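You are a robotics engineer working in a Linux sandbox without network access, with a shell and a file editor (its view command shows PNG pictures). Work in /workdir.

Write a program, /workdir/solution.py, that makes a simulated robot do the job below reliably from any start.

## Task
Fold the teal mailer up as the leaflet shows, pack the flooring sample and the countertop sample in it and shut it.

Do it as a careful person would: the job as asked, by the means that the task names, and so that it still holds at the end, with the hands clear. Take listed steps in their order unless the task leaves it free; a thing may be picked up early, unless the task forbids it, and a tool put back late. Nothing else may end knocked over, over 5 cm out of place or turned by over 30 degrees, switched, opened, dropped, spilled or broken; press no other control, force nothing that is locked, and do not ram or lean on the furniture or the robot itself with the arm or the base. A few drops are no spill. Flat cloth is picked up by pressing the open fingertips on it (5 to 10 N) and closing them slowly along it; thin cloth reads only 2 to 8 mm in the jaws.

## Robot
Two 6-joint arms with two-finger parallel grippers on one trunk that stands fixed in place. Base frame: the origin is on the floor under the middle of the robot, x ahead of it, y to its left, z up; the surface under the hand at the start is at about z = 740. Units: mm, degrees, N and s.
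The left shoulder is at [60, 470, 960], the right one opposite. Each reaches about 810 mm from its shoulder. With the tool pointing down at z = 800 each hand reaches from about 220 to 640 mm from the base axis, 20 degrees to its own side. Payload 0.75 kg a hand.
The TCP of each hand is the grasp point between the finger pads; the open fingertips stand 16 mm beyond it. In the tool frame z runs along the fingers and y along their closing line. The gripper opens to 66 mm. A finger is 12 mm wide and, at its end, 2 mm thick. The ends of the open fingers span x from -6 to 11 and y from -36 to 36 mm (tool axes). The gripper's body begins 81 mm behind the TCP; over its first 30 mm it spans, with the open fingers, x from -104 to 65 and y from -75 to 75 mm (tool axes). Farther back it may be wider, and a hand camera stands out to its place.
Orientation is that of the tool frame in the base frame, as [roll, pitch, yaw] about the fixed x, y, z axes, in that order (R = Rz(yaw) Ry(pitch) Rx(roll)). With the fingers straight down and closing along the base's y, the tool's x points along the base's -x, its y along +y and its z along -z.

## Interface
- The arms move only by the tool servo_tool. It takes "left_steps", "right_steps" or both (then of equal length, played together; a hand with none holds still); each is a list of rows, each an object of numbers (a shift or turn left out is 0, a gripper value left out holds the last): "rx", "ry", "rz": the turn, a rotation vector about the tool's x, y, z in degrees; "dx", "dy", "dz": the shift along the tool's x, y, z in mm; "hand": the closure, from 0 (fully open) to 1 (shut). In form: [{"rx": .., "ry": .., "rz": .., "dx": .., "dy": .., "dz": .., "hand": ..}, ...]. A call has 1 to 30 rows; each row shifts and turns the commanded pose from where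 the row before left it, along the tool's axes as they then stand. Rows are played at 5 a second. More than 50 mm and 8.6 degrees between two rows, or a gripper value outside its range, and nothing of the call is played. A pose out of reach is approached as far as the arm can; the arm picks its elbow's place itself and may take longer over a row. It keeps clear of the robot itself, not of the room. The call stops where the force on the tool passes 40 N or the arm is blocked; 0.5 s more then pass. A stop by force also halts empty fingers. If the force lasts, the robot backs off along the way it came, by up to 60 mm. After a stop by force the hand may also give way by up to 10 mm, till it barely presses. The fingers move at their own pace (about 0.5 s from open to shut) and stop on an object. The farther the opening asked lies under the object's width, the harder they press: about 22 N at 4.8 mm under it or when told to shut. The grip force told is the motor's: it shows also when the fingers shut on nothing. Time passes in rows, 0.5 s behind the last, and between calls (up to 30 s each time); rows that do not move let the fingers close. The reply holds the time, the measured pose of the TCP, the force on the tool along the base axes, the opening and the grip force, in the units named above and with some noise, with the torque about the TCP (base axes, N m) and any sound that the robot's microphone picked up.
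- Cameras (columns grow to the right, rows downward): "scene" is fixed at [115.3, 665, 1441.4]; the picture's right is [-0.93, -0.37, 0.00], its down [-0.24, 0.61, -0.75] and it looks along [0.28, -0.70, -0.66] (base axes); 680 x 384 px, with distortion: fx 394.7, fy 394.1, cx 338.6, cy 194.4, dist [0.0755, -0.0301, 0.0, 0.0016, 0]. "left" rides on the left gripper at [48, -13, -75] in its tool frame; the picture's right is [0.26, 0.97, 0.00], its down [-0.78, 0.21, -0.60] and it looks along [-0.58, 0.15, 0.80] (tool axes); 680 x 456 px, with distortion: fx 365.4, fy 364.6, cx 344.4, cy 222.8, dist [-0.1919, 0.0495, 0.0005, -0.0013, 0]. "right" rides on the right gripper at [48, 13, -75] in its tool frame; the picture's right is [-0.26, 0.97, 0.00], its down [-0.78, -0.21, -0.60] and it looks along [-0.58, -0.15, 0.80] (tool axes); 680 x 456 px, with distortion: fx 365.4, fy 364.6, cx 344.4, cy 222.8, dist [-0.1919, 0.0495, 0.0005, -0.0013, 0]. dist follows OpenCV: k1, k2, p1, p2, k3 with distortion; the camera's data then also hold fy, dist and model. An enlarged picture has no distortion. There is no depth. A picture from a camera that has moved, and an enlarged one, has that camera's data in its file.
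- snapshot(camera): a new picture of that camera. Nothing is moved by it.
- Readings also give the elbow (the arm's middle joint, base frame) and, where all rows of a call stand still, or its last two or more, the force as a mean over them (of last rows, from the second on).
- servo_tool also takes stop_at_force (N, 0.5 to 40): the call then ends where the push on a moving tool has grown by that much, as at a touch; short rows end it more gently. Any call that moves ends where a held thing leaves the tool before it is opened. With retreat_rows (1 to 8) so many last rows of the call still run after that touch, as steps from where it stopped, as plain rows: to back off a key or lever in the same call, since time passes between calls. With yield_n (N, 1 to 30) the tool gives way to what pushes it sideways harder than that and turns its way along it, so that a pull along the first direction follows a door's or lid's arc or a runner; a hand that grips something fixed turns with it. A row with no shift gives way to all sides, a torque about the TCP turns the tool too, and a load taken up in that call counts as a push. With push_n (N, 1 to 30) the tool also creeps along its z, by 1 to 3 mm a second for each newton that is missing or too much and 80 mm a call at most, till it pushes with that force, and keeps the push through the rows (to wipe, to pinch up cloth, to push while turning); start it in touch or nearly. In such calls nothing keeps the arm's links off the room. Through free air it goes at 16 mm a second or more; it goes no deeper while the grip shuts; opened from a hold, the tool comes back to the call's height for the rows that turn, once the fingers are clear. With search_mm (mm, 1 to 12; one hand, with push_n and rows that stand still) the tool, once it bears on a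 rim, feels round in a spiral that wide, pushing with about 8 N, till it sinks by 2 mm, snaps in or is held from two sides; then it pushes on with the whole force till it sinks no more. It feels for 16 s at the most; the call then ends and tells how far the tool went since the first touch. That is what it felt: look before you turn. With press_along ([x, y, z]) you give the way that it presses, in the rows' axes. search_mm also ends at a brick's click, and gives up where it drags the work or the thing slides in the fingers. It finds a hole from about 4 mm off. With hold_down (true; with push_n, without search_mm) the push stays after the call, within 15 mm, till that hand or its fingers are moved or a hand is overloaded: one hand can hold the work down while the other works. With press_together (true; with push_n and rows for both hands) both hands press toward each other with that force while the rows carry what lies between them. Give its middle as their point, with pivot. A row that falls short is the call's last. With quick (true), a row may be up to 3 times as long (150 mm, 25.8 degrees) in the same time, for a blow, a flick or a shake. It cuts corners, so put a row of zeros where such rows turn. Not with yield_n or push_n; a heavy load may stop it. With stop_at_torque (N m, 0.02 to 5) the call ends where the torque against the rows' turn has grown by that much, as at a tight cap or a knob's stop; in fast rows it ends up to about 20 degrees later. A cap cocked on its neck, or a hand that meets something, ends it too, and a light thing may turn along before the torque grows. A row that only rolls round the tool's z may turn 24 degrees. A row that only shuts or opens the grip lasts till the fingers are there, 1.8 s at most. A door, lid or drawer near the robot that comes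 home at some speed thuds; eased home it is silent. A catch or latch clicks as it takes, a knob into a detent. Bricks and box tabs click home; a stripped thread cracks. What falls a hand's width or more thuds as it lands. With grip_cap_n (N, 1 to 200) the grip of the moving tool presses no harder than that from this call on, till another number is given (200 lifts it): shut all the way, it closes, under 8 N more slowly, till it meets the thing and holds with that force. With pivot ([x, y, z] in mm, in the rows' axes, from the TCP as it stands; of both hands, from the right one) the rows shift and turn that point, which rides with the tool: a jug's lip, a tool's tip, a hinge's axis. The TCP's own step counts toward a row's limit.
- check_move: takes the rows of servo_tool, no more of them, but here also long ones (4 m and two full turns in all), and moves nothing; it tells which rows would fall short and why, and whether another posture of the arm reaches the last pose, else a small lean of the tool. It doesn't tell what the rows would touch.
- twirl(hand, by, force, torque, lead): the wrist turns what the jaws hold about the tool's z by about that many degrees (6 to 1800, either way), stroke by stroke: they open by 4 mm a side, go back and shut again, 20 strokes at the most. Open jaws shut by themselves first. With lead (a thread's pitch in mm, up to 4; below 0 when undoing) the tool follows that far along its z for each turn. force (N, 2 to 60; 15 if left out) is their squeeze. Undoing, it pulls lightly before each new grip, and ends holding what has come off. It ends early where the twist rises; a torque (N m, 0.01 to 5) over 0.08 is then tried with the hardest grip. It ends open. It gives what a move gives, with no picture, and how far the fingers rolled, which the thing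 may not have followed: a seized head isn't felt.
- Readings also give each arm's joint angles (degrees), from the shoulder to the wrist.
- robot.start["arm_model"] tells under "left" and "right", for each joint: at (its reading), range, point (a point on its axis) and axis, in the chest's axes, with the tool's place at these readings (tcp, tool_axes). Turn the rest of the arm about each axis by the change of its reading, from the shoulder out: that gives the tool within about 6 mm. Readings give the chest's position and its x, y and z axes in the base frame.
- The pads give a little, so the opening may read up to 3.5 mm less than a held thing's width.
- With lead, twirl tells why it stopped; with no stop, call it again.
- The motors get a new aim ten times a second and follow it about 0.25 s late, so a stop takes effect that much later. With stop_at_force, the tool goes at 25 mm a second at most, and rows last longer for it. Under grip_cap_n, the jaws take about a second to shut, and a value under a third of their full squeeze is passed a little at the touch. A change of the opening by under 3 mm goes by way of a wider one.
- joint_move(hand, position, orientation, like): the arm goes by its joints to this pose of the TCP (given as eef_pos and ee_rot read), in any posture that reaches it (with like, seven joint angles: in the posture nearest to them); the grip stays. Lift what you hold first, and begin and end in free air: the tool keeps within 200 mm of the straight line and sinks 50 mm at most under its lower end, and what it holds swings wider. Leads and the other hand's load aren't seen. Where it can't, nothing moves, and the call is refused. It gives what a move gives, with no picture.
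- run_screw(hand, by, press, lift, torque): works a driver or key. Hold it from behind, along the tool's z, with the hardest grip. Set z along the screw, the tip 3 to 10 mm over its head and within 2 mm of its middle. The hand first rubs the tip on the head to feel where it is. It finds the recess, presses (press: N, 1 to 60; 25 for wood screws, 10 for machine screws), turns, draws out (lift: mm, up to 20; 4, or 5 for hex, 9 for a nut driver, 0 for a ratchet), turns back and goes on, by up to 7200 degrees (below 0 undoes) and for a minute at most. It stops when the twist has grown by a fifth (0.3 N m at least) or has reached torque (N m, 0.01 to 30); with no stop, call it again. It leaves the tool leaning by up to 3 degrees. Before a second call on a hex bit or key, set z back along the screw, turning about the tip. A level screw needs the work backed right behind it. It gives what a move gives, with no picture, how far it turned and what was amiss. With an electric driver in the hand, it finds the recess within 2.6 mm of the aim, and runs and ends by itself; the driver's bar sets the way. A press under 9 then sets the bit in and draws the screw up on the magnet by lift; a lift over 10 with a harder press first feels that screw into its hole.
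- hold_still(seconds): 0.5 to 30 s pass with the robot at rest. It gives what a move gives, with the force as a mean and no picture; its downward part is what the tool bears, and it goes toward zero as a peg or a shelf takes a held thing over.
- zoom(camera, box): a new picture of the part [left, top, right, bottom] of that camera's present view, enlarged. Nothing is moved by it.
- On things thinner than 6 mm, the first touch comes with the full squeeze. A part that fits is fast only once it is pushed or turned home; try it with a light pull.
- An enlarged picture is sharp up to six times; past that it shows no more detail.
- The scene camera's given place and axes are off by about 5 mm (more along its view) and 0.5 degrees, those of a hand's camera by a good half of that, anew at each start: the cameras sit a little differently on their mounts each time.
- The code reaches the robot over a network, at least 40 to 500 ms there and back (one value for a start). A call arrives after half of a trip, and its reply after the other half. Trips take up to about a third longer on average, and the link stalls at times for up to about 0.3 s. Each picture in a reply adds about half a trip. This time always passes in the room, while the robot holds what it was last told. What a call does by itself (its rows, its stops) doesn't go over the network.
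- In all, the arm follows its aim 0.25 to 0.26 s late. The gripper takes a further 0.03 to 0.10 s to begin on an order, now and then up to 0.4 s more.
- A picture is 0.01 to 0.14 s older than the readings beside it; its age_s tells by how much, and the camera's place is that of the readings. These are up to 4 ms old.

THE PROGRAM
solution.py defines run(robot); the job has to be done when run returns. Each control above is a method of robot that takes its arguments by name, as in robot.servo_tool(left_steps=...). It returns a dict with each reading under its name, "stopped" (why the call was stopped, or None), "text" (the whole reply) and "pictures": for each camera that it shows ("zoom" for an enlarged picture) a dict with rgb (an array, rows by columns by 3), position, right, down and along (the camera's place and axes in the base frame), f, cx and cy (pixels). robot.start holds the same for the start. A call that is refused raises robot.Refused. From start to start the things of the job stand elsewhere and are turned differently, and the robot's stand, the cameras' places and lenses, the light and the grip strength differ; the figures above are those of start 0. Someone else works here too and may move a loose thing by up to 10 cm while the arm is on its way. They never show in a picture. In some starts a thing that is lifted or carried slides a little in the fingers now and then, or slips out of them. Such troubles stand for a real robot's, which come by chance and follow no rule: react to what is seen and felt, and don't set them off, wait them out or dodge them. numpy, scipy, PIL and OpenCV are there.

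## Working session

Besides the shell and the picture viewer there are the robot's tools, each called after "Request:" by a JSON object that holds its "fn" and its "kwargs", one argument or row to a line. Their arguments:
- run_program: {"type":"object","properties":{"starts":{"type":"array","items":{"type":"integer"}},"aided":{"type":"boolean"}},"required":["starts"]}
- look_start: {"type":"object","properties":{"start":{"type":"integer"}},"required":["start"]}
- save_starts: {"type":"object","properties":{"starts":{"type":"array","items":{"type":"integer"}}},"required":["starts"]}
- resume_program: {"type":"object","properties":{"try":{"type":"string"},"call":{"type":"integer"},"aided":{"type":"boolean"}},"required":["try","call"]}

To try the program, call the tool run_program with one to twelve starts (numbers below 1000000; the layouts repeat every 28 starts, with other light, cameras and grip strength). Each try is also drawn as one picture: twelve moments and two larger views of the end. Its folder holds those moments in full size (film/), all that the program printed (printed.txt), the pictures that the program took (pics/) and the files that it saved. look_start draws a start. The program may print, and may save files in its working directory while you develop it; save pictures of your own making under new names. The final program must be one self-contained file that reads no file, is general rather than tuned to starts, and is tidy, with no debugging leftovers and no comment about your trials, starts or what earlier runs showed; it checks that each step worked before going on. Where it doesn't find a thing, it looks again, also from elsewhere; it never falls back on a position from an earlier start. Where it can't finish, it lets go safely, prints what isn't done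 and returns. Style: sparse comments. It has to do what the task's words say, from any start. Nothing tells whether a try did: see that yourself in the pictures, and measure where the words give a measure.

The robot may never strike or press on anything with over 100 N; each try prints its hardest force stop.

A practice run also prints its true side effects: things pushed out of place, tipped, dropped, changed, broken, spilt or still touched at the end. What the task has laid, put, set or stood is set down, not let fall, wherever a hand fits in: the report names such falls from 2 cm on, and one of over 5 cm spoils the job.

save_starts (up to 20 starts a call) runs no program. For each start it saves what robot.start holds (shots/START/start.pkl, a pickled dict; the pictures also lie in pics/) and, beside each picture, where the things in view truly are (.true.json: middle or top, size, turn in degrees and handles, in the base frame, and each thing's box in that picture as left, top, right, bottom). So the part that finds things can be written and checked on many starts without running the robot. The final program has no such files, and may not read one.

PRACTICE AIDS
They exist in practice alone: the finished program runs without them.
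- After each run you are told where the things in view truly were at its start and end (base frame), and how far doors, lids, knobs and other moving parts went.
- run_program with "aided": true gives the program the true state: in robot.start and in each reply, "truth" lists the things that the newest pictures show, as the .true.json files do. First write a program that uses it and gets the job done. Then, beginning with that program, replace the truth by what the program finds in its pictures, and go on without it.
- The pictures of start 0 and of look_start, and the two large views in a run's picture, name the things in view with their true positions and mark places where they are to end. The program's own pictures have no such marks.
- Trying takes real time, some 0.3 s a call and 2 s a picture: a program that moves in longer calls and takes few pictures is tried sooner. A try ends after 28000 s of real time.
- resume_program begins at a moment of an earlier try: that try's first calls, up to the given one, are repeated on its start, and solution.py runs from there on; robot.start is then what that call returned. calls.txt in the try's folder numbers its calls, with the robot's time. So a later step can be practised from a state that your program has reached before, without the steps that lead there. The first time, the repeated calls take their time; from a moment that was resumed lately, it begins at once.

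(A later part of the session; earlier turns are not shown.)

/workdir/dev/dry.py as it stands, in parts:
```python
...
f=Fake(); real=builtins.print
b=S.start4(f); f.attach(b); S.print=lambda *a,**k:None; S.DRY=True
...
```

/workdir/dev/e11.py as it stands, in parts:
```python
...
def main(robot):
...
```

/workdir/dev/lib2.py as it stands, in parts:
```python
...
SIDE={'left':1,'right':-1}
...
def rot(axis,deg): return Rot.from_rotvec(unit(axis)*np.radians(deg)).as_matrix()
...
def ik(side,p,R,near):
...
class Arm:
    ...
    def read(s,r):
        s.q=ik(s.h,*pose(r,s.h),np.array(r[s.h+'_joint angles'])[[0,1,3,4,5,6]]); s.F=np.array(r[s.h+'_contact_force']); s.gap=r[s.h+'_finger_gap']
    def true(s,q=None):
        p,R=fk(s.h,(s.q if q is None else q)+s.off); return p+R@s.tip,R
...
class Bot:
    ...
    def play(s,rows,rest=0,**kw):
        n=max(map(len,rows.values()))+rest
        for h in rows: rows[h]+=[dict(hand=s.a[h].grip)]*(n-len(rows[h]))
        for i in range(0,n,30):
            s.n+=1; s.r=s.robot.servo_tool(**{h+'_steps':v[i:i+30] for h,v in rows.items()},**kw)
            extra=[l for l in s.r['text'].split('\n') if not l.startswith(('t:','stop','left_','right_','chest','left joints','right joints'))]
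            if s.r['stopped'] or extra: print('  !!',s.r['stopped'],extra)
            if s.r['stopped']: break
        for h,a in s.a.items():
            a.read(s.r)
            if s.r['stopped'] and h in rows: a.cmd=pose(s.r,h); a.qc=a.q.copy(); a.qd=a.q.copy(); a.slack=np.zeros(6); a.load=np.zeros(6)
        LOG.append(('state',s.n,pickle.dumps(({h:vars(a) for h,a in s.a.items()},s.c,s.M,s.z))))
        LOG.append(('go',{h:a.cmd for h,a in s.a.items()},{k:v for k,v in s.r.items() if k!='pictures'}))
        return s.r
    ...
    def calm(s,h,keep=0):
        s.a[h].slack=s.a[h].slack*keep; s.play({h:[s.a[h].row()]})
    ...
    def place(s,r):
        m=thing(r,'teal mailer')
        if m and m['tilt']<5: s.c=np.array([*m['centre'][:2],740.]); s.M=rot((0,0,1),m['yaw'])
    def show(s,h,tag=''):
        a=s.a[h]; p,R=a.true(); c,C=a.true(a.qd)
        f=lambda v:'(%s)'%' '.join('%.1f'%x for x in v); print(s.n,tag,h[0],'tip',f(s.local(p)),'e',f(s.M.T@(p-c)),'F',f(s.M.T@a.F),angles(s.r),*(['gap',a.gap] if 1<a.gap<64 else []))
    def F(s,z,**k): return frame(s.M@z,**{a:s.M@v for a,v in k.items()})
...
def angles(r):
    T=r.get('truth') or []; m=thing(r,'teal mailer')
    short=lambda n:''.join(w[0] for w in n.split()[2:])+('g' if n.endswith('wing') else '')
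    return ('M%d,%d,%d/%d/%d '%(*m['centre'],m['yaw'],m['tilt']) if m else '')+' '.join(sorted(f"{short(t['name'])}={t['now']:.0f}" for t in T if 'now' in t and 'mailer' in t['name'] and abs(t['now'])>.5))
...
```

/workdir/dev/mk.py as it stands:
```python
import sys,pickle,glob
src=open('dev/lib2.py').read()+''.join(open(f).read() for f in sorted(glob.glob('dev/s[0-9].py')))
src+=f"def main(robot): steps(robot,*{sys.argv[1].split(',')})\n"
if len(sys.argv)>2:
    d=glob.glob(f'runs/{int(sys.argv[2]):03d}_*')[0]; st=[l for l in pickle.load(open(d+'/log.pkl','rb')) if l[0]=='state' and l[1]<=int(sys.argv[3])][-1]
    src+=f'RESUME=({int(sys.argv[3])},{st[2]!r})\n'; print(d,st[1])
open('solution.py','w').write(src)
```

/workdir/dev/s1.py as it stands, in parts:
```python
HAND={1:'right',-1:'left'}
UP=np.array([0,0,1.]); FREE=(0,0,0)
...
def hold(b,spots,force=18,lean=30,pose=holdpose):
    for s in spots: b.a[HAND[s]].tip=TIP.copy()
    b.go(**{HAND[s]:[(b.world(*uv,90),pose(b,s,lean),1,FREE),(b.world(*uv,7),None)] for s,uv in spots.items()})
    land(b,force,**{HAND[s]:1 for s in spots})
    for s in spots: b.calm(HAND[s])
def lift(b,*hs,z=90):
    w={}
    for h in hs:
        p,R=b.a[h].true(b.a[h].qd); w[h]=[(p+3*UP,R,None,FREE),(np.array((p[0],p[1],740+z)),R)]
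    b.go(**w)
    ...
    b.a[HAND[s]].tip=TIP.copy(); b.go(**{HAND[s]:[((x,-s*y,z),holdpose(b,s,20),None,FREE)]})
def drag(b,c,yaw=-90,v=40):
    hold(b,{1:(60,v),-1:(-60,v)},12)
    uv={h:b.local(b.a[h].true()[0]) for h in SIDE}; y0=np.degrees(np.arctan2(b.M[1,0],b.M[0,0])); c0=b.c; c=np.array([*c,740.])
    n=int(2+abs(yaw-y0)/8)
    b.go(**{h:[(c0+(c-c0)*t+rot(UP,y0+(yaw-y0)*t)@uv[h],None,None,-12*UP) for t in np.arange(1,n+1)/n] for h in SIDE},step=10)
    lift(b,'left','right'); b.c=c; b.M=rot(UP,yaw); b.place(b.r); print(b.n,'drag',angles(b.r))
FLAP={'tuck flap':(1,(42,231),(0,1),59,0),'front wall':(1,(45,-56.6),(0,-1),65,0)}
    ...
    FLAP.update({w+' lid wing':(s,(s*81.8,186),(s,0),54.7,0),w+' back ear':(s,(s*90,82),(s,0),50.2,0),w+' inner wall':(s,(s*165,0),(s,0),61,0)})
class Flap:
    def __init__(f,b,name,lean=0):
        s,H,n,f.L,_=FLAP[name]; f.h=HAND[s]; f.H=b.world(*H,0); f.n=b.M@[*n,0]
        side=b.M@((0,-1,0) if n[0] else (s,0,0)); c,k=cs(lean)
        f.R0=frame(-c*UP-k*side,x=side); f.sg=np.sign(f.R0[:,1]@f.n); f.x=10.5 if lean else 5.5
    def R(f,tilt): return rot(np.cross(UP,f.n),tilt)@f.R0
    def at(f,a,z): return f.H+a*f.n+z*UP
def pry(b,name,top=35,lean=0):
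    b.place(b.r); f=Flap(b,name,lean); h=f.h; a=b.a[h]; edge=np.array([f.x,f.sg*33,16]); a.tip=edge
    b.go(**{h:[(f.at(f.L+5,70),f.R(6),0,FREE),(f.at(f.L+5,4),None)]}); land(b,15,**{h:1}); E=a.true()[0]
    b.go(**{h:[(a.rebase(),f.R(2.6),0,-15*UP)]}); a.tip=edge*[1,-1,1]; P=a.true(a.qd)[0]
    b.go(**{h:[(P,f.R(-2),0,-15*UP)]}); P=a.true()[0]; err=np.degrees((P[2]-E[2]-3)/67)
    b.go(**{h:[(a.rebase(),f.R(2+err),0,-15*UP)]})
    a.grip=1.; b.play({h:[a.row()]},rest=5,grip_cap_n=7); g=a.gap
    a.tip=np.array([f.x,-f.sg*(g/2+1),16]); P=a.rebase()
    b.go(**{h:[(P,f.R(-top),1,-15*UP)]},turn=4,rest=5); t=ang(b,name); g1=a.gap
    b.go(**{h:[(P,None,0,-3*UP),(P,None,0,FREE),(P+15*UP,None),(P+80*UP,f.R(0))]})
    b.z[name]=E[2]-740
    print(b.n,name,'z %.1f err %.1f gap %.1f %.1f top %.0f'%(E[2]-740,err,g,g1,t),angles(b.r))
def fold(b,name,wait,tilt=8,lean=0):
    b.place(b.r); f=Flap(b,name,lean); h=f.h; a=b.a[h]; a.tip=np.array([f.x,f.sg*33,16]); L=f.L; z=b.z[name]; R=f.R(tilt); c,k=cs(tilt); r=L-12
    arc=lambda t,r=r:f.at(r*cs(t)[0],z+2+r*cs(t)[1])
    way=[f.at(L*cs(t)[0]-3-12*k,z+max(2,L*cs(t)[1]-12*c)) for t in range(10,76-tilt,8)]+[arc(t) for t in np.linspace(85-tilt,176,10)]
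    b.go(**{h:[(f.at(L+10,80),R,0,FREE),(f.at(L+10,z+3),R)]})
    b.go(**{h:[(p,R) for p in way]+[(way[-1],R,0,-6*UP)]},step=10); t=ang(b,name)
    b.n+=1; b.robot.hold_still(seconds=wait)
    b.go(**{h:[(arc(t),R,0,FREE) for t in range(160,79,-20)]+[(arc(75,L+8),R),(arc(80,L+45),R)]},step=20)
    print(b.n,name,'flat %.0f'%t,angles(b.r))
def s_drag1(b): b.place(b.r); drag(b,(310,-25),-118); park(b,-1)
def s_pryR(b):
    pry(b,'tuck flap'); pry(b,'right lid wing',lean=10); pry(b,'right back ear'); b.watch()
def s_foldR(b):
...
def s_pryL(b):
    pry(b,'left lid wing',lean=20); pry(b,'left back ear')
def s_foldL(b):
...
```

Request:
{"fn": "run_program", "kwargs": {
  "starts": [4],
  "aided": true
}}

```text
start 4: the program crashed; ended at 189 s after 83 calls; force stops 0; side effects: mailer lid is still touched; picture: runs/026_start4/film.png
truly, at the start (base frame, mm): teal mailer middle [339.0, 38.0, 741.0], turned -89.0 degrees; flooring sample middle [428.0, -337.0, 748.0], turned 99.0 degrees; teal mailer inside top [343.0, 38.0, 743.0], turned -89.0 degrees; countertop sample middle [332.0, 350.0, 748.0], turned 54.0 degrees; teal mailer left back ear middle [425.0, 155.0, 741.0], turned to 0.0 degrees (shut 90.0, open 0.0); teal mailer left wall top middle [337.0, 200.0, 741.0], turned to 0.0 degrees (shut 90.0, open 0.0); teal mailer left inner wall middle [336.0, 235.0, 741.0], turned to 0.0 degrees (shut 90.0, open 0.0); teal mailer left outer wall middle [337.0, 164.0, 741.0], turned to -0.0 degrees (shut 90.0, open 0.0); teal mailer left lid wing middle [514.0, 147.0, 741.0], turned to 0.0 degrees (shut 90.0, open 0.0); teal mailer right wall top middle [341.0, -124.0, 741.0], turned to 0.0 degrees (shut 90.0, open 0.0); teal mailer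 back wall middle [428.0, 40.0, 741.0], turned to -0.0 degrees (shut 90.0, open 0.0); teal mailer right outer wall middle [341.0, -88.0, 741.0], turned to -0.0 degrees (shut 90.0, open 0.0); teal mailer right inner wall middle [342.0, -159.0, 741.0], turned to 0.0 degrees (shut 90.0, open 0.0); teal mailer left front ear middle [250.0, 152.0, 741.0], turned to -0.0 degrees (shut 90.0, open 0.0); teal mailer lid middle [515.0, 41.0, 741.0], turned to -0.0 degrees (shut 90.0, open 0.0); teal mailer right front ear middle [253.0, -78.0, 741.0], turned to -0.0 degrees (shut 90.0, open 0.0)
truly, at the end (base frame, mm): teal mailer middle [325.0, -26.0, 742.0], turned -103.0 degrees; flooring sample middle [428.0, -337.0, 748.0], turned 99.0 degrees; teal mailer inside top [329.0, -27.0, 743.0], turned -103.0 degrees; countertop sample middle [332.0, 350.0, 748.0], turned 54.0 degrees; teal mailer left lid wing middle [521.0, 38.0, 742.0], turned to 0.3 degrees (shut 90.0, open 0.0); teal mailer left back ear middle [436.0, 66.0, 742.0], turned to 0.3 degrees (shut 90.0, open 0.0); teal mailer lid middle [497.0, -66.0, 741.0], turned to 0.1 degrees (shut 90.0, open 0.0); teal mailer right lid wing middle [473.0, -169.0, 742.0], turned to 0.0 degrees (shut 90.0, open 0.0); teal mailer back wall middle [412.0, -46.0, 741.0], turned to -0.1 degrees (shut 90.0, open 0.0); teal mailer right back ear middle [385.0, -158.0, 742.0], turned to -0.0 degrees (shut 90.0, open 0.0); teal mailer tuck flap middle [578.0, -84.0, 742.0], turned to 0.0 degrees (shut 90.0, open 0.0); teal mailer left outer wall middle [353.0, 97.0, 742.0], turned to 0.0 degrees (shut 90.0, open 0.0); teal mailer left wall top middle [361.0, 132.0, 742.0], turned to -0.1 degrees (shut 90.0, open 0.0); teal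 mailer right outer wall middle [297.0, -149.0, 742.0], turned to 0.0 degrees (shut 90.0, open 0.0); teal mailer left inner wall middle [369.0, 166.0, 742.0], turned to -0.0 degrees (shut 90.0, open 0.0); teal mailer right wall top middle [289.0, -184.0, 742.0], turned to -0.1 degrees (shut 90.0, open 0.0)
truly, parts that move: teal mailer left back ear turns from 90 (shut) to 0 (open) degrees: 0 at the start, 0 to 0.3 on the way, 0.3 at the end; teal mailer left wall top turns from 90 (shut) to 0 (open) degrees: 0 at the start, -0.1 to 0 on the way, -0.1 at the end; teal mailer left inner wall turns from 90 (shut) to 0 (open) degrees: 0 at the start, 0 to 0 on the way, -0 at the end; teal mailer left outer wall turns from 90 (shut) to 0 (open) degrees: -0 at the start, -0 to 0.1 on the way, 0 at the end; teal mailer left lid wing turns from 90 (shut) to 0 (open) degrees: 0 at the start, 0 to 0.3 on the way, 0.3 at the end; teal mailer right wall top turns from 90 (shut) to 0 (open) degrees: 0 at the start, -0.1 to 0 on the way, -0.1 at the end; teal mailer back wall turns from 90 (shut) to 0 (open) degrees: -0 at the start, -0.1 to -0 on the way, -0.1 at the end; teal mailer right outer wall turns from 90 (shut) to 0 (open) degrees: -0 at the start, -0 to 0.2 on the way, 0 at the end
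f reach, approached as far as the arm can: row 18 (row 18: joint 2 at its end (1 is at the shoulder); short by 21.0 mm and 0.0 degrees)']
21 tuck flap z 29.6 err 2.7 gap 0.3 0.3 top 0 M324,-25,742/-103/0 
39 right lid wing z -1.0 err 4.5 gap 0.0 0.0 top 0 M324,-25,742/-103/0 
57 right back ear z -3.0 err 6.7 gap 1.3 1.3 top -0 M324,-25,742/-103/0 
    M324,-25,742/-103/0 
== foldR from call 58
68 right back ear flat 0 M324,-26,741/-103/0 
72 right lid wing flat 0 M324,-26,741/-103/0 
== foldT from call 73
real 325
Traceback (most recent call last):
  File "solution.py", line 155, in run
    try: main(robot)
         ~~~~^^^^^^^
  File "solution.py", line 240, in main
    def main(robot): steps(robot,*['drag1', 'pryR', 'foldR', 'foldT', 'drag2', 'pryL', 'foldL'])
                     ~~~~~^^^^^^^^^^^^^^^^^^^^^^^^^^^^^^^^^^^^^^^^^^^^^^^^^^^^^^^^^^^^^^^^^^^^^^
  File "solution.py", line 238, in steps
    for n in names: print('==',n,'from call',b.n); globals()['s_'+n](b)
                                                   ~~~~~~~~~~~~~~~~~^^^
  File "solution.py", line 230, in s_foldT
    b.place(b.r); hold(b,{-1:(-70,138)},lean=38); fold(b,'tuck flap',25,lean=15); b.watch(); lift(b,'left')
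                                                  ~~~~^^^^^^^^^^^^^^^^^^^^^^^^^^
  File "solution.py", line 222, in fold
    b.go(**{h:[(arc(t),R,0,FREE) for t in range(160,79,-20)]+[(arc(75,L+8),R),(arc(80,L+45),R)]},step=20)
    ~~~~^^^^^^^^^^^^^^^^^^^^^^^^^^^^^^^^^^^^^^^^^^^^^^^^^^^^^^^^^^^^^^^^^^^^^^^^^^^^^^^^^^^^^^^^^^^^^^^^^
  File "solution.py", line 96, in go
    return s.play({h:s.a[h].rows(w,step,turn) for h,w in (('left',left),('right',right)) if w is not None},rest,**kw)
           ~~~~~~^^^^^^^^^^^^^^^^^^^^^^^^^^^^^^^^^^^^^^^^^^^^^^^^^^^^^^^^^^^^^^^^^^^^^^^^^^^^^^^^^^^^^^^^^^^^^^^^^^^^
  File "solution.py", line 85, in play
    s.n+=1; s.r=s.robot.servo_tool(**{h+'_steps':v[i:i+30] for h,v in rows.items()},**kw)
                ~~~~~~~~~~~~~~~~~~^^^^^^^^^^^^^^^^^^^^^^^^^^^^^^^^^^^^^^^^^^^^^^^^^^^^^^^
Refused: row 1 steps farther than a row can; nothing moved
```

```bash
cd /workdir; cut -c1-170 runs/026_start4/printed.txt | head -20; cat dev/b3.py; python3 - <<'E'
import pickle,sys
sys.path.insert(0,'.'); from solution import *
L=pickle.load(open('runs/026_start4/log.pkl','rb'))
for i,l in enumerate(L):
    if l[0]=='state' and (l[1]<=12 or 22<=l[1]<=57):
        A=pickle.loads(l[2])[0]; r=L[i+1][2]; o=[]
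        for h in (SIDE if l[1]<=12 else ['right']):
            a=Arm.__new__(Arm); vars(a).update(A[h]); o+=[a.true()[0],a.true()[0]-a.true(a.qd)[0],a.F.round(),a.gap]
        if l[1]<=12 or l[1]>=40: print(l[1],*o,angles(r))
E
```

```text
== drag1 from call 0
10 drag M324,-25,742/-103/0 
== pryR from call 11
  !! None ['right hand out of reach, approached as far as the arm can: row 18 (row 18: joint 2 at its end (1 is at the shoulder); short by 21.0 mm and 0.0 degrees)']
21 tuck flap z 29.6 err 2.7 gap 0.3 0.3 top 0 M324,-25,742/-103/0 
39 right lid wing z -1.0 err 4.5 gap 0.0 0.0 top 0 M324,-25,742/-103/0 
57 right back ear z -3.0 err 6.7 gap 1.3 1.3 top -0 M324,-25,742/-103/0 
    M324,-25,742/-103/0 
== foldR from call 58
68 right back ear flat 0 M324,-26,741/-103/0 
72 right lid wing flat 0 M324,-26,741/-103/0 
== foldT from call 73
real 325
Traceback (most recent call last):
  File "solution.py", line 155, in run
    try: main(robot)
import sys,pickle,glob,numpy as np
exec(open('dev/lib2.py').read())
h=sys.argv[2]; lo,hi=int(sys.argv[3]),int(sys.argv[4])
for l in pickle.load(open(glob.glob(f'runs/{int(sys.argv[1]):03d}_*')[0]+'/log.pkl','rb')):
    if l[0]=='state' and lo<=l[1]<=hi:
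        A,c,M=pickle.loads(l[2]); a=Arm.__new__(Arm); vars(a).update(A[h])
        np.set_printoptions(precision=1); print(l[1],M.T@(a.true()[0]-c),M.T@(a.true(a.qd)[0]-c),'F',M.T@a.F,'slack',a.slack,'qc-q',np.round(100*(a.qc-a.q)))
1 [379.7  96.4 747.3] [ 1.8 -2.3  0.3] [-5.  4.  3.] 0.2 [381.3 -21.5 748.6] [ 1.3 -0.2  1.6] [-6. -6.  4.] 0.0 M339,38,741/-89/0 
2 [381.1  95.5 745. ] [ 3.1 -3.2  0.5] [-3.  5.  4.] 0.2 [383.1 -21.5 745.9] [ 3.1 -0.2  1.4] [-6. -6.  2.] 0.0 M339,38,741/-89/0 
3 [381.4  94.9 743.4] [ 3.4 -3.8  1.4] [-5.  4.  4.] 0.2 [383.4 -21.5 743.6] [ 3.4 -0.2  1.6] [-5. -6.  4.] 0.0 M339,38,741/-89/0 
4 [382.1  94.  743.4] [ 4.1 -4.7  3.9] [-4.  4.  8.] 0.2 [384.3 -20.6 740.5] [4.3 0.7 1. ] [-5. -6.  4.] 0.0 M339,37,741/-89/0 
5 [382.6  93.6 743.4] [ 4.7 -5.1  3.9] [-3.  4.  8.] 0.2 [384.7 -20.  739.9] [4.7 1.3 2.9] [-6. -6.  5.] 0.0 M340,37,741/-89/0 
6 [382.6  93.5 742.8] [-0.  -0.1 -0.5] [-4.  3. 15.] 0.2 [384.9 -20.  739.3] [ 0.2  0.  -0.6] [-2.  1. 11.] 0.0 M340,37,741/-89/0 
7 [382.6  93.5 742.8] [-0.  -0.1 -0.5] [-4.  4. 16.] 0.2 [384.5 -20.7 739.6] [-0.2 -0.7 -0.3] [-2. -2.  5.] 0.0 M340,37,741/-89/0 
8 [382.5  93.3 742.9] [-0.2 -0.3 -0.4] [-4.  3.  8.] 0.2 [384.5 -20.8 739.6] [-0.2 -0.7 -0.3] [-3. -1.  5.] 0.0 M340,37,741/-89/0 
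9 [380.6   2.4 742.8] [ 5.8  0.1 -0.2] [-2.  9. 14.] 0.2 [327.4 -97.3 740.7] [6.1 1.1 1.1] [8. 7. 1.] 0.0 M325,-25,741/-103/0 
10 [377.8  -0.2 832.2] [ 3.  -2.6  2.2] [ 0. -1. -5.] 0.2 [324.5 -98.3 828.5] [ 3.2  0.1 -1.5] [-1. -1. -6.] 0.0 M324,-25,742/-103/0 
11 [331.4 228.1 898.8] [ 1.4 -1.9 -1.2] [ 6. -4. -1.] 0.2 [324.9 -97.5 830.3] [3.6 0.9 0.3] [ 2.  1. -5.] 0.0 M324,-25,742/-103/0 
12 [330.7 230.2 898.8] [ 0.7  0.2 -1.2] [ 5. -4. -2.] 0.2 [ 585.7 -143.5  790.8] [ 8.5  4.8 46.9] [-4. -2.  5.] 66.1 M324,-25,742/-103/0 
40 [ 369.5 -184.8  765.9] [-1.7  0.2 21.9] [2. 1. 3.] 65.9 M324,-25,742/-103/0 
41 [ 369.5 -184.6  762.6] [-1.7  0.3 21.1] [1. 1. 3.] 65.9 M324,-25,742/-103/0 
42 [ 369.3 -185.2  758.8] [-1.9 -0.2 19.8] [ 0. -0.  3.] 65.9 M324,-25,742/-103/0 
43 [ 369.2 -184.9  756.8] [-2.   0.1 20.3] [-0. -0.  3.] 65.9 M324,-25,742/-103/0 
44 [ 369.1 -184.9  754.2] [-2.2  0.  20.2] [-1.  0.  2.] 65.9 M324,-25,742/-103/0 
45 [ 368.2 -185.7  750.9] [-3.  -0.7 19.4] [-1. -2.  4.] 65.9 M324,-25,742/-103/0 
46 [ 367.8 -185.8  748.2] [-3.5 -0.9 19.2] [-3. -3.  4.] 65.9 M324,-25,742/-103/0 
47 [ 368.2 -185.6  746.7] [-3.  -0.7 20.2] [-3. -3.  3.] 65.9 M324,-25,742/-103/0 
48 [ 367.5 -186.3  743.2] [-3.7 -1.4 19.2] [-5. -5.  3.] 65.9 M324,-25,742/-103/0 
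49 [ 368.2 -185.7  741.4] [-3.  -0.8 19.9] [-5. -5.  4.] 65.9 M324,-25,742/-103/0 
50 [ 368.2 -185.6  739. ] [-3.  -0.7 20. ] [-5. -5.  3.] 65.9 M324,-25,742/-103/0 
51 [ 359.7 -192.9  737. ] [-8.5 -7.3 -2. ] [ 8.  6. -2.] 65.7 M324,-25,742/-103/0 
52 [ 350.9 -199.9  738. ] [-8.8 -6.9  1. ] [-2. -1. -2.] 66.1 M324,-25,741/-103/0 
53 [ 367.6 -135.8  747.8] [-6.9 -7.   7.9] [-6. -7.  2.] 66.1 M324,-25,742/-103/0 
54 [ 359.9 -142.7  755.4] [-7.7 -7.   7.6] [ 7.  7. -4.] 66.1 M324,-25,742/-103/0 
55 [ 360.1 -144.   755.9] [-7.5 -8.3  8.1] [ 4.  4. -4.] 1.3 M324,-25,742/-103/0 
56 [ 348.5 -176.3  760.7] [-4.7 -2.   8.9] [-6. -9.  2.] 1.3 M324,-25,742/-103/0 
57 [ 352.5 -175.6  852.3] [-0.7 -1.3 20.6] [ 6.  8. -1.] 66.2 M324,-25,742/-103/0 
```

```bash
cd /workdir
python3 - <<'E'
s=open('dev/s1.py').read()
s=s.replace("""def drag(b,c,yaw=-90,v=40):
    hold(b,{1:(60,v),-1:(-60,v)},12)""","""def drag(b,c,yaw=-90,v=0):
    hold(b,{1:(125,v),-1:(-125,v)},16,15)""").replace("None,None,-12*UP) for t","None,None,-16*UP) for t")
s=s.replace("""    b.z[name]=E[2]-740
""","""    b.z[name]=E[2]-740
""").replace("""top %.0f'%(E[2]-740,err,g,g1,t),angles(b.r))""","""top %.0f'%(E[2]-740,err,g,g1,t),angles(b.r)); assert DRY or t>10""")
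s='DRY=False\n'+s
open('dev/s1.py','w').write(s)
s=open('dev/lib2.py').read()
s=s.replace("            if s.r['stopped']: break","            assert 'out of reach' not in s.r['text']\n            if s.r['stopped']: break")
s=s.replace("    try: main(robot)\n","    try: main(robot)\n    except Exception as e: import traceback; print('FAIL',repr(e),[(f.name,f.lineno) for f in traceback.extract_tb(e.__traceback__)][2:])\n")
open('dev/lib2.py','w').write(s)
E
python3 dev/mk.py drag1,pryR,foldR,foldT,drag2,pryL,foldL; python3 dev/dry.py drag1,pryR,foldR,foldT,drag2,pryL,foldL
```

```text
drag1 calls 0 11 8s rplate=11@10
pryR calls 11 45 31s rlim2=11@32
foldR calls 45 61 38s 
foldT calls 61 74 39s llim2=9@67 llow=30@65 hands=29@70
drag2 calls 74 85 10s rplate=14@79
pryL calls 85 107 19s llim2=5@95
foldL calls 107 124 38s hands=35@118
```

Request:
{"fn": "run_program", "kwargs": {
  "starts": [4],
  "aided": true
}}

```text
start 4: the program ran to its end; ended at 19 s after 12 calls; force stops 1, the hardest at 40 N; side effects: none; picture: runs/027_start4/film.png
truly, at the start (base frame, mm): teal mailer middle [339.0, 38.0, 741.0], turned -89.0 degrees; flooring sample middle [428.0, -337.0, 748.0], turned 99.0 degrees; teal mailer inside top [343.0, 38.0, 743.0], turned -89.0 degrees; countertop sample middle [332.0, 350.0, 748.0], turned 54.0 degrees; teal mailer left back ear middle [425.0, 155.0, 741.0], turned to 0.0 degrees (shut 90.0, open 0.0); teal mailer left wall top middle [337.0, 200.0, 741.0], turned to 0.0 degrees (shut 90.0, open 0.0); teal mailer left inner wall middle [336.0, 235.0, 741.0], turned to 0.0 degrees (shut 90.0, open 0.0); teal mailer left outer wall middle [337.0, 164.0, 741.0], turned to -0.0 degrees (shut 90.0, open 0.0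); teal mailer left lid wing middle [514.0, 147.0, 741.0], turned to 0.0 degrees (shut 90.0, open 0.0); teal mailer right wall top middle [341.0, -124.0, 741.0], turned to 0.0 degrees (shut 90.0, open 0.0); teal mailer back wall middle [428.0, 40.0, 741.0], turned to -0.0 degrees (shut 90.0, open 0.0); teal mailer right outer wall middle [341.0, -88.0, 741.0], turned to -0.0 degrees (shut 90.0, open 0.0); teal mailer right inner wall middle [342.0, -159.0, 741.0], turned to 0.0 degrees (shut 90.0, open 0.0); teal mailer left front ear middle [250.0, 152.0, 741.0], turned to -0.0 degrees (shut 90.0, open 0.0); teal mailer lid middle [515.0, 41.0, 741.0], turned to -0.0 degrees (shut 90.0, open 0.0); teal mailer right front ear middle [253.0, -78.0, 741.0], turned to -0.0 degrees (shut 90.0, open 0.0)
truly, at the end (base frame, mm): teal mailer middle [338.0, 20.0, 742.0], turned -97.0 degrees; flooring sample middle [428.0, -337.0, 748.0], turned 99.0 degrees; teal mailer inside top [342.0, 19.0, 743.0], turned -97.0 degrees; countertop sample middle [332.0, 350.0, 748.0], turned 54.0 degrees; teal mailer right lid wing middle [501.0, -106.0, 742.0], turned to 0.0 degrees (shut 90.0, open 0.0); teal mailer lid middle [513.0, -1.0, 742.0], turned to 0.0 degrees (shut 90.0, open 0.0); teal mailer tuck flap middle [596.0, -10.0, 741.0], turned to -0.0 degrees (shut 90.0, open 0.0); teal mailer right back ear middle [411.0, -105.0, 742.0], turned to 0.0 degrees (shut 90.0, open 0.0); teal mailer back wall middle [426.0, 9.0, 742.0], turned to -0.0 degrees (shut 90.0, open 0.0); teal mailer left inner wall middle [360.0, 216.0, 742.0], turned to -0.0 degrees (shut 90.0, open 0.0); teal mailer left wall top middle [356.0, 181.0, 742.0], turned to 1.0 degrees (shut 90.0, open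 0.0); teal mailer left outer wall middle [352.0, 145.0, 742.0], turned to -0.0 degrees (shut 90.0, open 0.0); teal mailer left lid wing middle [525.0, 105.0, 742.0], turned to 0.0 degrees (shut 90.0, open 0.0); teal mailer left front ear middle [264.0, 144.0, 742.0], turned to 0.2 degrees (shut 90.0, open 0.0); teal mailer left back ear middle [438.0, 124.0, 742.0], turned to 0.2 degrees (shut 90.0, open 0.0); mailer leaflet middle [764.0, -22.0, 873.0], turned -91.0 degrees
truly, parts that move: teal mailer left back ear turns from 90 (shut) to 0 (open) degrees: 0 at the start, 0 to 0.2 on the way, 0.2 at the end; teal mailer left wall top turns from 90 (shut) to 0 (open) degrees: 0 at the start, 0 to 1 on the way, 1 at the end; teal mailer left inner wall turns from 90 (shut) to 0 (open) degrees: 0 at the start, 0 to 0 on the way, -0 at the end; teal mailer left outer wall turns from 90 (shut) to 0 (open) degrees: -0 at the start, -0 to -0 on the way, -0 at the end; teal mailer left lid wing turns from 90 (shut) to 0 (open) degrees: 0 at the start, 0 to 0 on the way, 0 at the end; teal mailer right wall top turns from 90 (shut) to 0 (open) degrees: 0 at the start, 0 to 0.3 on the way, 0.3 at the end; teal mailer back wall turns from 90 (shut) to 0 (open) degrees: -0 at the start, -0 to -0 on the way, -0 at the end; teal mailer right outer wall turns from 90 (shut) to 0 (open) degrees: -0 at the start, -0 to -0 on the way, -0 at the end
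== drag1 from call 0
  !! stopped in row 6 (left hand): the force on the tool passed its limit at 40 N (the readings are from after the stop); the commanded pose is now the measured one []
10 drag M338,20,742/-97/0 lwt=1
== pryR from call 11
  !! None ['right hand out of reach, approached as far as the arm can: row 19 (row 19: joint 2 at its end (1 is at the shoulder); short by 10.0 mm and 0.0 degrees)']
FAIL AssertionError() [('steps', 241), ('s_pryR', 229), ('pry', 208), ('go', 97), ('play', 88)]
real 36
```

```bash
cd /workdir; cat > dev/b3.py <<'E'
import sys,pickle,glob,numpy as np
exec(open('dev/lib2.py').read())
hs=[h for h in SIDE if h[0] in sys.argv[2]]; lo,hi=int(sys.argv[3]),int(sys.argv[4])
L=pickle.load(open(glob.glob(f'runs/{int(sys.argv[1]):03d}_*')[0]+'/log.pkl','rb'))
f=lambda v,k=1:'(%s)'%' '.join('%.*f'%(k,x) for x in v)
for i,l in enumerate(L):
    if l[0]=='state' and lo<=l[1]<=hi:
        A,c,M=pickle.loads(l[2])[:3]; o=[]
        for h in hs:
            a=Arm.__new__(Arm); vars(a).update(A[h]); o+=[f(M.T@(a.true()[0]-c)),'e'+f(M.T@(a.true()[0]-a.true(a.qd)[0])),'F'+f(M.T@a.F,0),'g%.0f'%a.gap]
            if 'q' in sys.argv[2]: o+=[f(a.q,0),f(a.slack),f(a.qc-a.q)]
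        print(l[1],*o,angles(L[i+1][2]) if 'n' not in sys.argv[2] else '')
E
python3 dev/b3.py 27 lrqn 3 10
```

```text
3 (-123.3 0.2 3.0) e(1.7 0.2 1.0) F(-3 -1 8) g0 (41 29 115 26 29 21) (1.0 1.0 0.8 1.0 -1.0 -1.0) (0.0 0.1 0.1 0.1 -0.1 -0.1) (126.4 0.7 1.3) e(1.4 0.7 -0.7) F(1 -1 3) g0 (49 35 101 18 32 38) (-1.0 1.0 0.8 1.0 -1.0 -1.0) (0.0 -0.1 -0.2 -0.1 -0.1 0.3) 
4 (-123.2 0.2 2.9) e(1.8 0.2 0.9) F(-5 -2 9) g0 (41 29 115 26 29 21) (1.0 1.0 0.8 1.0 -1.0 -1.0) (0.0 0.1 0.1 0.1 -0.1 -0.1) (126.6 0.5 -0.5) e(1.6 0.5 -0.0) F(7 -5 7) g0 (49 36 101 18 32 38) (-1.0 1.0 0.7 1.0 -1.0 -1.0) (0.0 0.0 -0.2 0.0 -0.4 0.2) 
5 (-123.3 0.3 2.9) e(1.7 0.3 0.9) F(-4 -1 9) g0 (41 29 115 26 29 21) (1.0 1.0 0.8 1.0 -1.0 -1.0) (0.0 0.1 0.1 0.1 -0.1 -0.1) (126.3 0.6 -0.7) e(1.3 0.6 2.3) F(10 -9 12) g0 (49 36 101 18 32 38) (-1.0 1.0 0.5 1.0 -1.0 -1.0) (0.0 0.3 -0.3 0.0 -0.6 0.2) 
6 (-123.3 0.7 2.8) e(0.0 0.3 -0.1) F(-3 -2 18) g0 (41 29 115 26 29 22) (1.0 1.0 1.0 -1.0 -0.1 -1.0) (0.2 1.4 0.4 -0.6 0.6 0.0) (126.3 0.7 -0.9) e(-0.1 0.1 -0.2) F(-4 -0 18) g0 (49 36 101 18 32 38) (-1.0 1.0 1.0 -1.0 0.5 -1.0) (-0.1 1.4 0.8 -0.9 0.2 0.2) 
7 (-123.3 0.6 2.8) e(-0.0 0.3 -0.1) F(-4 -3 18) g0 (41 29 114 26 29 21) (1.0 1.0 1.0 -1.0 -0.1 -1.0) (0.2 1.4 0.5 -0.7 0.4 0.2) (126.3 0.7 -0.8) e(-0.1 0.1 -0.1) F(1 -1 11) g0 (49 36 101 18 32 38) (-0.0 0.0 0.0 -0.0 0.0 -0.0) (0.0 0.3 0.3 -0.5 0.2 0.3) 
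8 (-123.2 0.5 2.9) e(0.1 0.2 -0.0) F(-3 -3 9) g0 (41 29 114 25 29 22) (0.0 0.0 0.0 -0.0 -0.0 -0.0) (-0.1 0.3 0.2 -0.1 0.2 -0.0) (126.3 0.7 -0.9) e(-0.0 0.1 -0.1) F(2 -1 10) g0 (49 36 101 18 32 38) (-0.0 0.0 0.0 -0.0 0.0 -0.0) (0.0 0.2 0.4 -0.4 0.1 0.1) 
9 (-100.8 13.0 3.4) e(0.0 0.0 0.0) F(3 3 0) g0 (42 32 108 23 32 26) (0.0 0.0 0.0 0.0 0.0 0.0) (0.0 0.0 0.0 0.0 0.0 0.0) (142.5 -18.4 3.0) e(0.0 0.0 0.0) F(5 -5 2) g0 (50 32 108 19 28 37) (0.0 0.0 0.0 0.0 0.0 0.0) (0.0 0.0 0.0 0.0 0.0 0.0) 
10 (-100.6 17.0 96.8) e(0.1 4.0 6.8) F(0 -1 -6) g0 (42 20 106 18 45 32) (-0.0 -1.0 -1.0 -1.0 1.0 1.0) (0.4 -1.4 -0.8 -0.4 0.3 0.5) (139.1 -13.7 94.3) e(-3.4 4.7 4.3) F(0 -1 -6) g0 (49 21 105 14 41 44) (-0.0 -1.0 -1.0 -1.0 1.0 1.0) (0.2 -2.2 -0.0 -0.2 0.1 0.0) 
```

```bash
cd /workdir; python3 - <<'E'
s=open('dev/s1.py').read()
s=s.replace("-1:(-125,v)},16,15)","-1:(-125,v)},7,15)").replace("None,None,-16*UP) for t","None,None,-7*UP) for t")
s=s.replace("""    lift(b,'left','right'); b.c=c; b.M=rot(UP,yaw); b.place(b.r); print(b.n,'drag',angles(b.r))""","""    b.show('left'); b.show('right'); lift(b,'left','right'); b.c=c; b.M=rot(UP,yaw); b.place(b.r); print(b.n,'drag',angles(b.r))""")
s=s.replace("    for s in spots: b.calm(HAND[s])\n","    if force>10:\n        for s in spots: b.calm(HAND[s])\n")
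open('dev/s1.py','w').write(s)
E
python3 dev/mk.py drag1,pryR,foldR,foldT,drag2,pryL,foldL
```

```text
(no output)
```

Request:
{"fn": "run_program", "kwargs": {
  "starts": [4],
  "aided": true
}}

```text
start 4: the program ran to its end; ended at 22 s after 14 calls; force stops 0; side effects: none; picture: runs/028_start4/film.png
truly, at the start (base frame, mm): teal mailer middle [339.0, 38.0, 741.0], turned -89.0 degrees; flooring sample middle [428.0, -337.0, 748.0], turned 99.0 degrees; teal mailer inside top [343.0, 38.0, 743.0], turned -89.0 degrees; countertop sample middle [332.0, 350.0, 748.0], turned 54.0 degrees; teal mailer left back ear middle [425.0, 155.0, 741.0], turned to 0.0 degrees (shut 90.0, open 0.0); teal mailer left wall top middle [337.0, 200.0, 741.0], turned to 0.0 degrees (shut 90.0, open 0.0); teal mailer left inner wall middle [336.0, 235.0, 741.0], turned to 0.0 degrees (shut 90.0, open 0.0); teal mailer left outer wall middle [337.0, 164.0, 741.0], turned to -0.0 degrees (shut 90.0, open 0.0); teal mailer left lid wing middle [514.0, 147.0, 741.0], turned to 0.0 degrees (shut 90.0, open 0.0); teal mailer right wall top middle [341.0, -124.0, 741.0], turned to 0.0 degrees (shut 90.0, open 0.0); teal mailer back wall middle [428.0, 40.0, 741.0], turned to -0.0 degrees (shut 90.0, open 0.0); teal mailer right outer wall middle [341.0, -88.0, 741.0], turned to -0.0 degrees (shut 90.0, open 0.0); teal mailer right inner wall middle [342.0, -159.0, 741.0], turned to 0.0 degrees (shut 90.0, open 0.0); teal mailer left front ear middle [250.0, 152.0, 741.0], turned to -0.0 degrees (shut 90.0, open 0.0); teal mailer lid middle [515.0, 41.0, 741.0], turned to -0.0 degrees (shut 90.0, open 0.0); teal mailer right front ear middle [253.0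, -78.0, 741.0], turned to -0.0 degrees (shut 90.0, open 0.0)
truly, at the end (base frame, mm): teal mailer middle [324.0, -20.0, 742.0], turned -112.0 degrees; flooring sample middle [428.0, -337.0, 748.0], turned 99.0 degrees; teal mailer inside top [328.0, -21.0, 743.0], turned -112.0 degrees; countertop sample middle [332.0, 350.0, 748.0], turned 54.0 degrees; teal mailer tuck flap middle [566.0, -116.0, 741.0], turned to 0.0 degrees (shut 90.0, open 0.0); teal mailer lid middle [489.0, -85.0, 741.0], turned to 0.0 degrees (shut 90.0, open 0.0); teal mailer right lid wing middle [450.0, -183.0, 742.0], turned to 0.0 degrees (shut 90.0, open 0.0); teal mailer left lid wing middle [528.0, 14.0, 742.0], turned to 0.0 degrees (shut 90.0, open 0.0); teal mailer back wall middle [407.0, -53.0, 742.0], turned to -0.0 degrees (shut 90.0, open 0.0); teal mailer right back ear middle [364.0, -159.0, 742.0], turned to 0.0 degrees (shut 90.0, open 0.0); teal mailer left inner wall middle [397.0, 163.0, 742.0], turned to -0.0 degrees (shut 90.0, open 0.0); teal mailer left wall top middle [384.0, 131.0, 742.0], turned to 0.4 degrees (shut 90.0, open 0.0); teal mailer left front ear middle [285.0, 119.0, 742.0], turned to 0.1 degrees (shut 90.0, open 0.0); teal mailer left outer wall middle [371.0, 97.0, 742.0], turned to -0.0 degrees (shut 90.0, open 0.0); teal mailer left back ear middle [448.0, 55.0, 742.0], turned to 0.1 degrees (shut 90.0, open 0.0); mailer leaflet middle [764.0, -22.0, 873.0], turned -91.0 degrees
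truly, parts that move: teal mailer left back ear turns from 90 (shut) to 0 (open) degrees: 0 at the start, 0 to 0.1 on the way, 0.1 at the end; teal mailer left wall top turns from 90 (shut) to 0 (open) degrees: 0 at the start, 0 to 0.4 on the way, 0.4 at the end; teal mailer left inner wall turns from 90 (shut) to 0 (open) degrees: 0 at the start, 0 to 0 on the way, -0 at the end; teal mailer left outer wall turns from 90 (shut) to 0 (open) degrees: -0 at the start, -0 to -0 on the way, -0 at the end; teal mailer left lid wing turns from 90 (shut) to 0 (open) degrees: 0 at the start, 0 to 0 on the way, 0 at the end; teal mailer right wall top turns from 90 (shut) to 0 (open) degrees: 0 at the start, 0 to 0.3 on the way, 0.3 at the end; teal mailer back wall turns from 90 (shut) to 0 (open) degrees: -0 at the start, -0 to -0 on the way, -0 at the end; teal mailer right outer wall turns from 90 (shut) to 0 (open) degrees: -0 at the start, -0 to -0 on the way, -0 at the end
== drag1 from call 0
7  l tip (-43.7 33.1 2.7) e (1.6 3.0 -0.1) F (-5.9 -3.3 8.3) M325,-20,741/-112/0 
7  r tip (171.5 -85.1 0.6) e (-2.5 4.7 1.3) F (-6.7 5.9 -0.9) M325,-20,741/-112/0 
8 drag M324,-20,742/-112/0 
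== pryR from call 9
  !! None ['right hand out of reach, approached as far as the arm can: row 1 (row 1: joint 2 at its end (1 is at the shoulder); short by 12.0 mm and 2.0 degrees)']
FAIL AssertionError() [('steps', 242), ('s_pryR', 230), ('pry', 209), ('land', 173), ('go', 97), ('play', 88)]
real 43
```

```bash
cd /workdir; python3 - <<'E'
s=open('dev/s1.py').read()
s=s.replace("""    def R(f,tilt):""","""    @staticmethod
    def best(b,name,keys,prefer=0):
        def cost(f):
            a=b.a[f.h]; return max(strain(a,f.at(x,0)-f.R(t)@[5.5,f.sg*33,16],f.R(t)) for x,t in keys(f.L))
        return min(((cost(f)+((k-prefer)/20)**2,k,f) for k in range(-20,41,5) for f in [Flap(b,name,k)]),key=lambda c:c[:2])[2]
    def R(f,tilt):""")
s=s.replace("class Flap:","""def strain(a,p,R):
    q=ik(a.h,p,R,np.array([40,30,70,0,60,40.])); d=np.linalg.norm(p-R[:,2]*199.8-[60,470*SIDE[a.h],960])
    return (max(0,d-540)/15)**2+(max(0,30-q[4])/8)**2+(max(0,abs(q[5])-130)/15)**2
class Flap:""")
s=s.replace("f.x=10.5 if lean else 5.5","f.x=5.5+5*np.sign(lean); f.lean=lean")
s=s.replace("def pry(b,name,top=35,lean=0):\n    b.place(b.r); f=Flap(b,name,lean)","def pry(b,name,top=35):\n    b.place(b.r); f=Flap.best(b,name,lambda L:[(L+5,6),(L-5,-top)])")
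s=s.replace("f=Flap(b,name,lean); h=f.h; a=b.a[h]; a.tip=np.array([f.x,f.sg*33,16]); L=f.L","f=Flap.best(b,name,lambda L:[(L+10,tilt),(12-L,tilt)],lean); h=f.h; a=b.a[h]; a.tip=np.array([f.x,f.sg*33,16]); L=f.L")
s=s.replace(",lean=20)",")").replace("'right lid wing',lean=10","'right lid wing'")
s=s.replace("print(b.n,name,'z %.1f","print(b.n,name,f.lean,'z %.1f").replace("print(b.n,name,'flat","print(b.n,name,f.lean,'flat")
s=s.replace("b.show('left'); b.show('right'); lift","lift")
s=s.replace("def drag(b,c,yaw=-90,v=0):","""def drag(b,c,yaw):
    for _ in range(3):
        if np.linalg.norm(b.c[:2]-c)<10 and abs(np.degrees(np.arctan2(b.M[1,0],b.M[0,0]))-yaw)<4: return
        slide(b,c,yaw)
def slide(b,c,yaw,v=0):""").replace("-66,0)","-66)").replace("-1:(-125,v)},7,15)","-1:(-125,v)},9,15)").replace("-7*UP) for t","-9*UP) for t")
open('dev/s1.py','w').write(s)
E
python3 dev/mk.py drag1,pryR,foldR,foldT,drag2,pryL,foldL;  python3 dev/dry.py drag1,pryR,foldR,foldT,drag2,pryL,foldL
```

```text
drag1 calls 0 9 8s rplate=11@8
pryR calls 9 43 31s 
foldR calls 43 59 38s 
foldT calls 59 72 39s llim2=9@65 llow=30@63 hands=29@68
drag2 calls 72 81 9s rplate=14@77
pryL calls 81 103 19s llim2=10@91 llow=31@92
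foldL calls 103 120 39s hands=35@114
```

Request:
{"fn": "run_program", "kwargs": {
  "starts": [4],
  "aided": true
}}

```text
start 4: the program ran to its end; ended at 49 s after 30 calls; force stops 0; side effects: none; picture: runs/029_start4/film.png
truly, at the start (base frame, mm): teal mailer middle [339.0, 38.0, 741.0], turned -89.0 degrees; flooring sample middle [428.0, -337.0, 748.0], turned 99.0 degrees; teal mailer inside top [343.0, 38.0, 743.0], turned -89.0 degrees; countertop sample middle [332.0, 350.0, 748.0], turned 54.0 degrees; teal mailer left back ear middle [425.0, 155.0, 741.0], turned to 0.0 degrees (shut 90.0, open 0.0); teal mailer left wall top middle [337.0, 200.0, 741.0], turned to 0.0 degrees (shut 90.0, open 0.0); teal mailer left inner wall middle [336.0, 235.0, 741.0], turned to 0.0 degrees (shut 90.0, open 0.0); teal mailer left outer wall middle [337.0, 164.0, 741.0], turned to -0.0 degrees (shut 90.0, open 0.0); teal mailer left lid wing middle [514.0, 147.0, 741.0], turned to 0.0 degrees (shut 90.0, open 0.0); teal mailer right wall top middle [341.0, -124.0, 741.0], turned to 0.0 degrees (shut 90.0, open 0.0); teal mailer back wall middle [428.0, 40.0, 741.0], turned to -0.0 degrees (shut 90.0, open 0.0); teal mailer right outer wall middle [341.0, -88.0, 741.0], turned to -0.0 degrees (shut 90.0, open 0.0); teal mailer right inner wall middle [342.0, -159.0, 741.0], turned to 0.0 degrees (shut 90.0, open 0.0); teal mailer left front ear middle [250.0, 152.0, 741.0], turned to -0.0 degrees (shut 90.0, open 0.0); teal mailer lid middle [515.0, 41.0, 741.0], turned to -0.0 degrees (shut 90.0, open 0.0); teal mailer right front ear middle [253.0, -78.0, 741.0], turned to -0.0 degrees (shut 90.0, open 0.0)
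truly, at the end (base frame, mm): teal mailer middle [317.0, -23.0, 742.0], turned -117.0 degrees; flooring sample middle [428.0, -337.0, 748.0], turned 99.0 degrees; countertop sample middle [332.0, 350.0, 748.0], turned 54.0 degrees; teal mailer tuck flap middle [548.0, -143.0, 742.0], turned to 0.3 degrees (shut 90.0, open 0.0); teal mailer lid middle [474.0, -105.0, 742.0], turned to -0.0 degrees (shut 90.0, open 0.0); teal mailer right lid wing middle [425.0, -199.0, 742.0], turned to 0.2 degrees (shut 90.0, open 0.0); teal mailer left lid wing middle [523.0, -11.0, 742.0], turned to 0.3 degrees (shut 90.0, open 0.0); teal mailer back wall middle [396.0, -64.0, 742.0], turned to -0.0 degrees (shut 90.0, open 0.0); teal mailer left inner wall middle [408.0, 152.0, 742.0], turned to -0.0 degrees (shut 90.0, open 0.0); teal mailer left front ear middle [292.0, 119.0, 742.0], turned to 0.1 degrees (shut 90.0, open 0.0); teal mailer left wall top middle [392.0, 120.0, 742.0], turned to 0.5 degrees (shut 90.0, open 0.0); teal mailer right back ear middle [342.0, -166.0, 742.0], turned to 0.0 degrees (shut 90.0, open 0.0); teal mailer left outer wall middle [375.0, 89.0, 742.0], turned to -0.0 degrees (shut 90.0, open 0.0); teal mailer left back ear middle [448.0, 38.0, 742.0], turned to 0.2 degrees (shut 90.0, open 0.0); mailer leaflet middle [764.0, -22.0, 873.0], turned -91.0 degrees; teal mailer front wall middle [238.0, 18.0, 742.0], turned to 0.1 degrees (shut 90.0, open 0.0)
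truly, parts that move: teal mailer left back ear turns from 90 (shut) to 0 (open) degrees: 0 at the start, 0 to 0.2 on the way, 0.2 at the end; teal mailer left wall top turns from 90 (shut) to 0 (open) degrees: 0 at the start, 0 to 0.7 on the way, 0.5 at the end; teal mailer left inner wall turns from 90 (shut) to 0 (open) degrees: 0 at the start, 0 to 0 on the way, -0 at the end; teal mailer left outer wall turns from 90 (shut) to 0 (open) degrees: -0 at the start, -0 to 0.1 on the way, -0 at the end; teal mailer left lid wing turns from 90 (shut) to 0 (open) degrees: 0 at the start, 0 to 0.3 on the way, 0.3 at the end; teal mailer right wall top turns from 90 (shut) to 0 (open) degrees: 0 at the start, 0 to 0.2 on the way, 0.2 at the end; teal mailer back wall turns from 90 (shut) to 0 (open) degrees: -0 at the start, -0 to -0 on the way, -0 at the end; teal mailer right outer wall turns from 90 (shut) to 0 (open) degrees: -0 at the start, -0 to -0 on the way, 0 at the end
== drag1 from call 0
8 drag M325,-19,742/-111/0 lwt=1
16 drag M318,-25,742/-117/0 lwt=1
== pryR from call 17
30 tuck flap 10 z -5.3 err 0.0 gap 60.3 19.4 top 0 M317,-23,742/-117/0 
FAIL AssertionError() [('steps', 254), ('s_pryR', 242), ('pry', 230)]
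real 95
```

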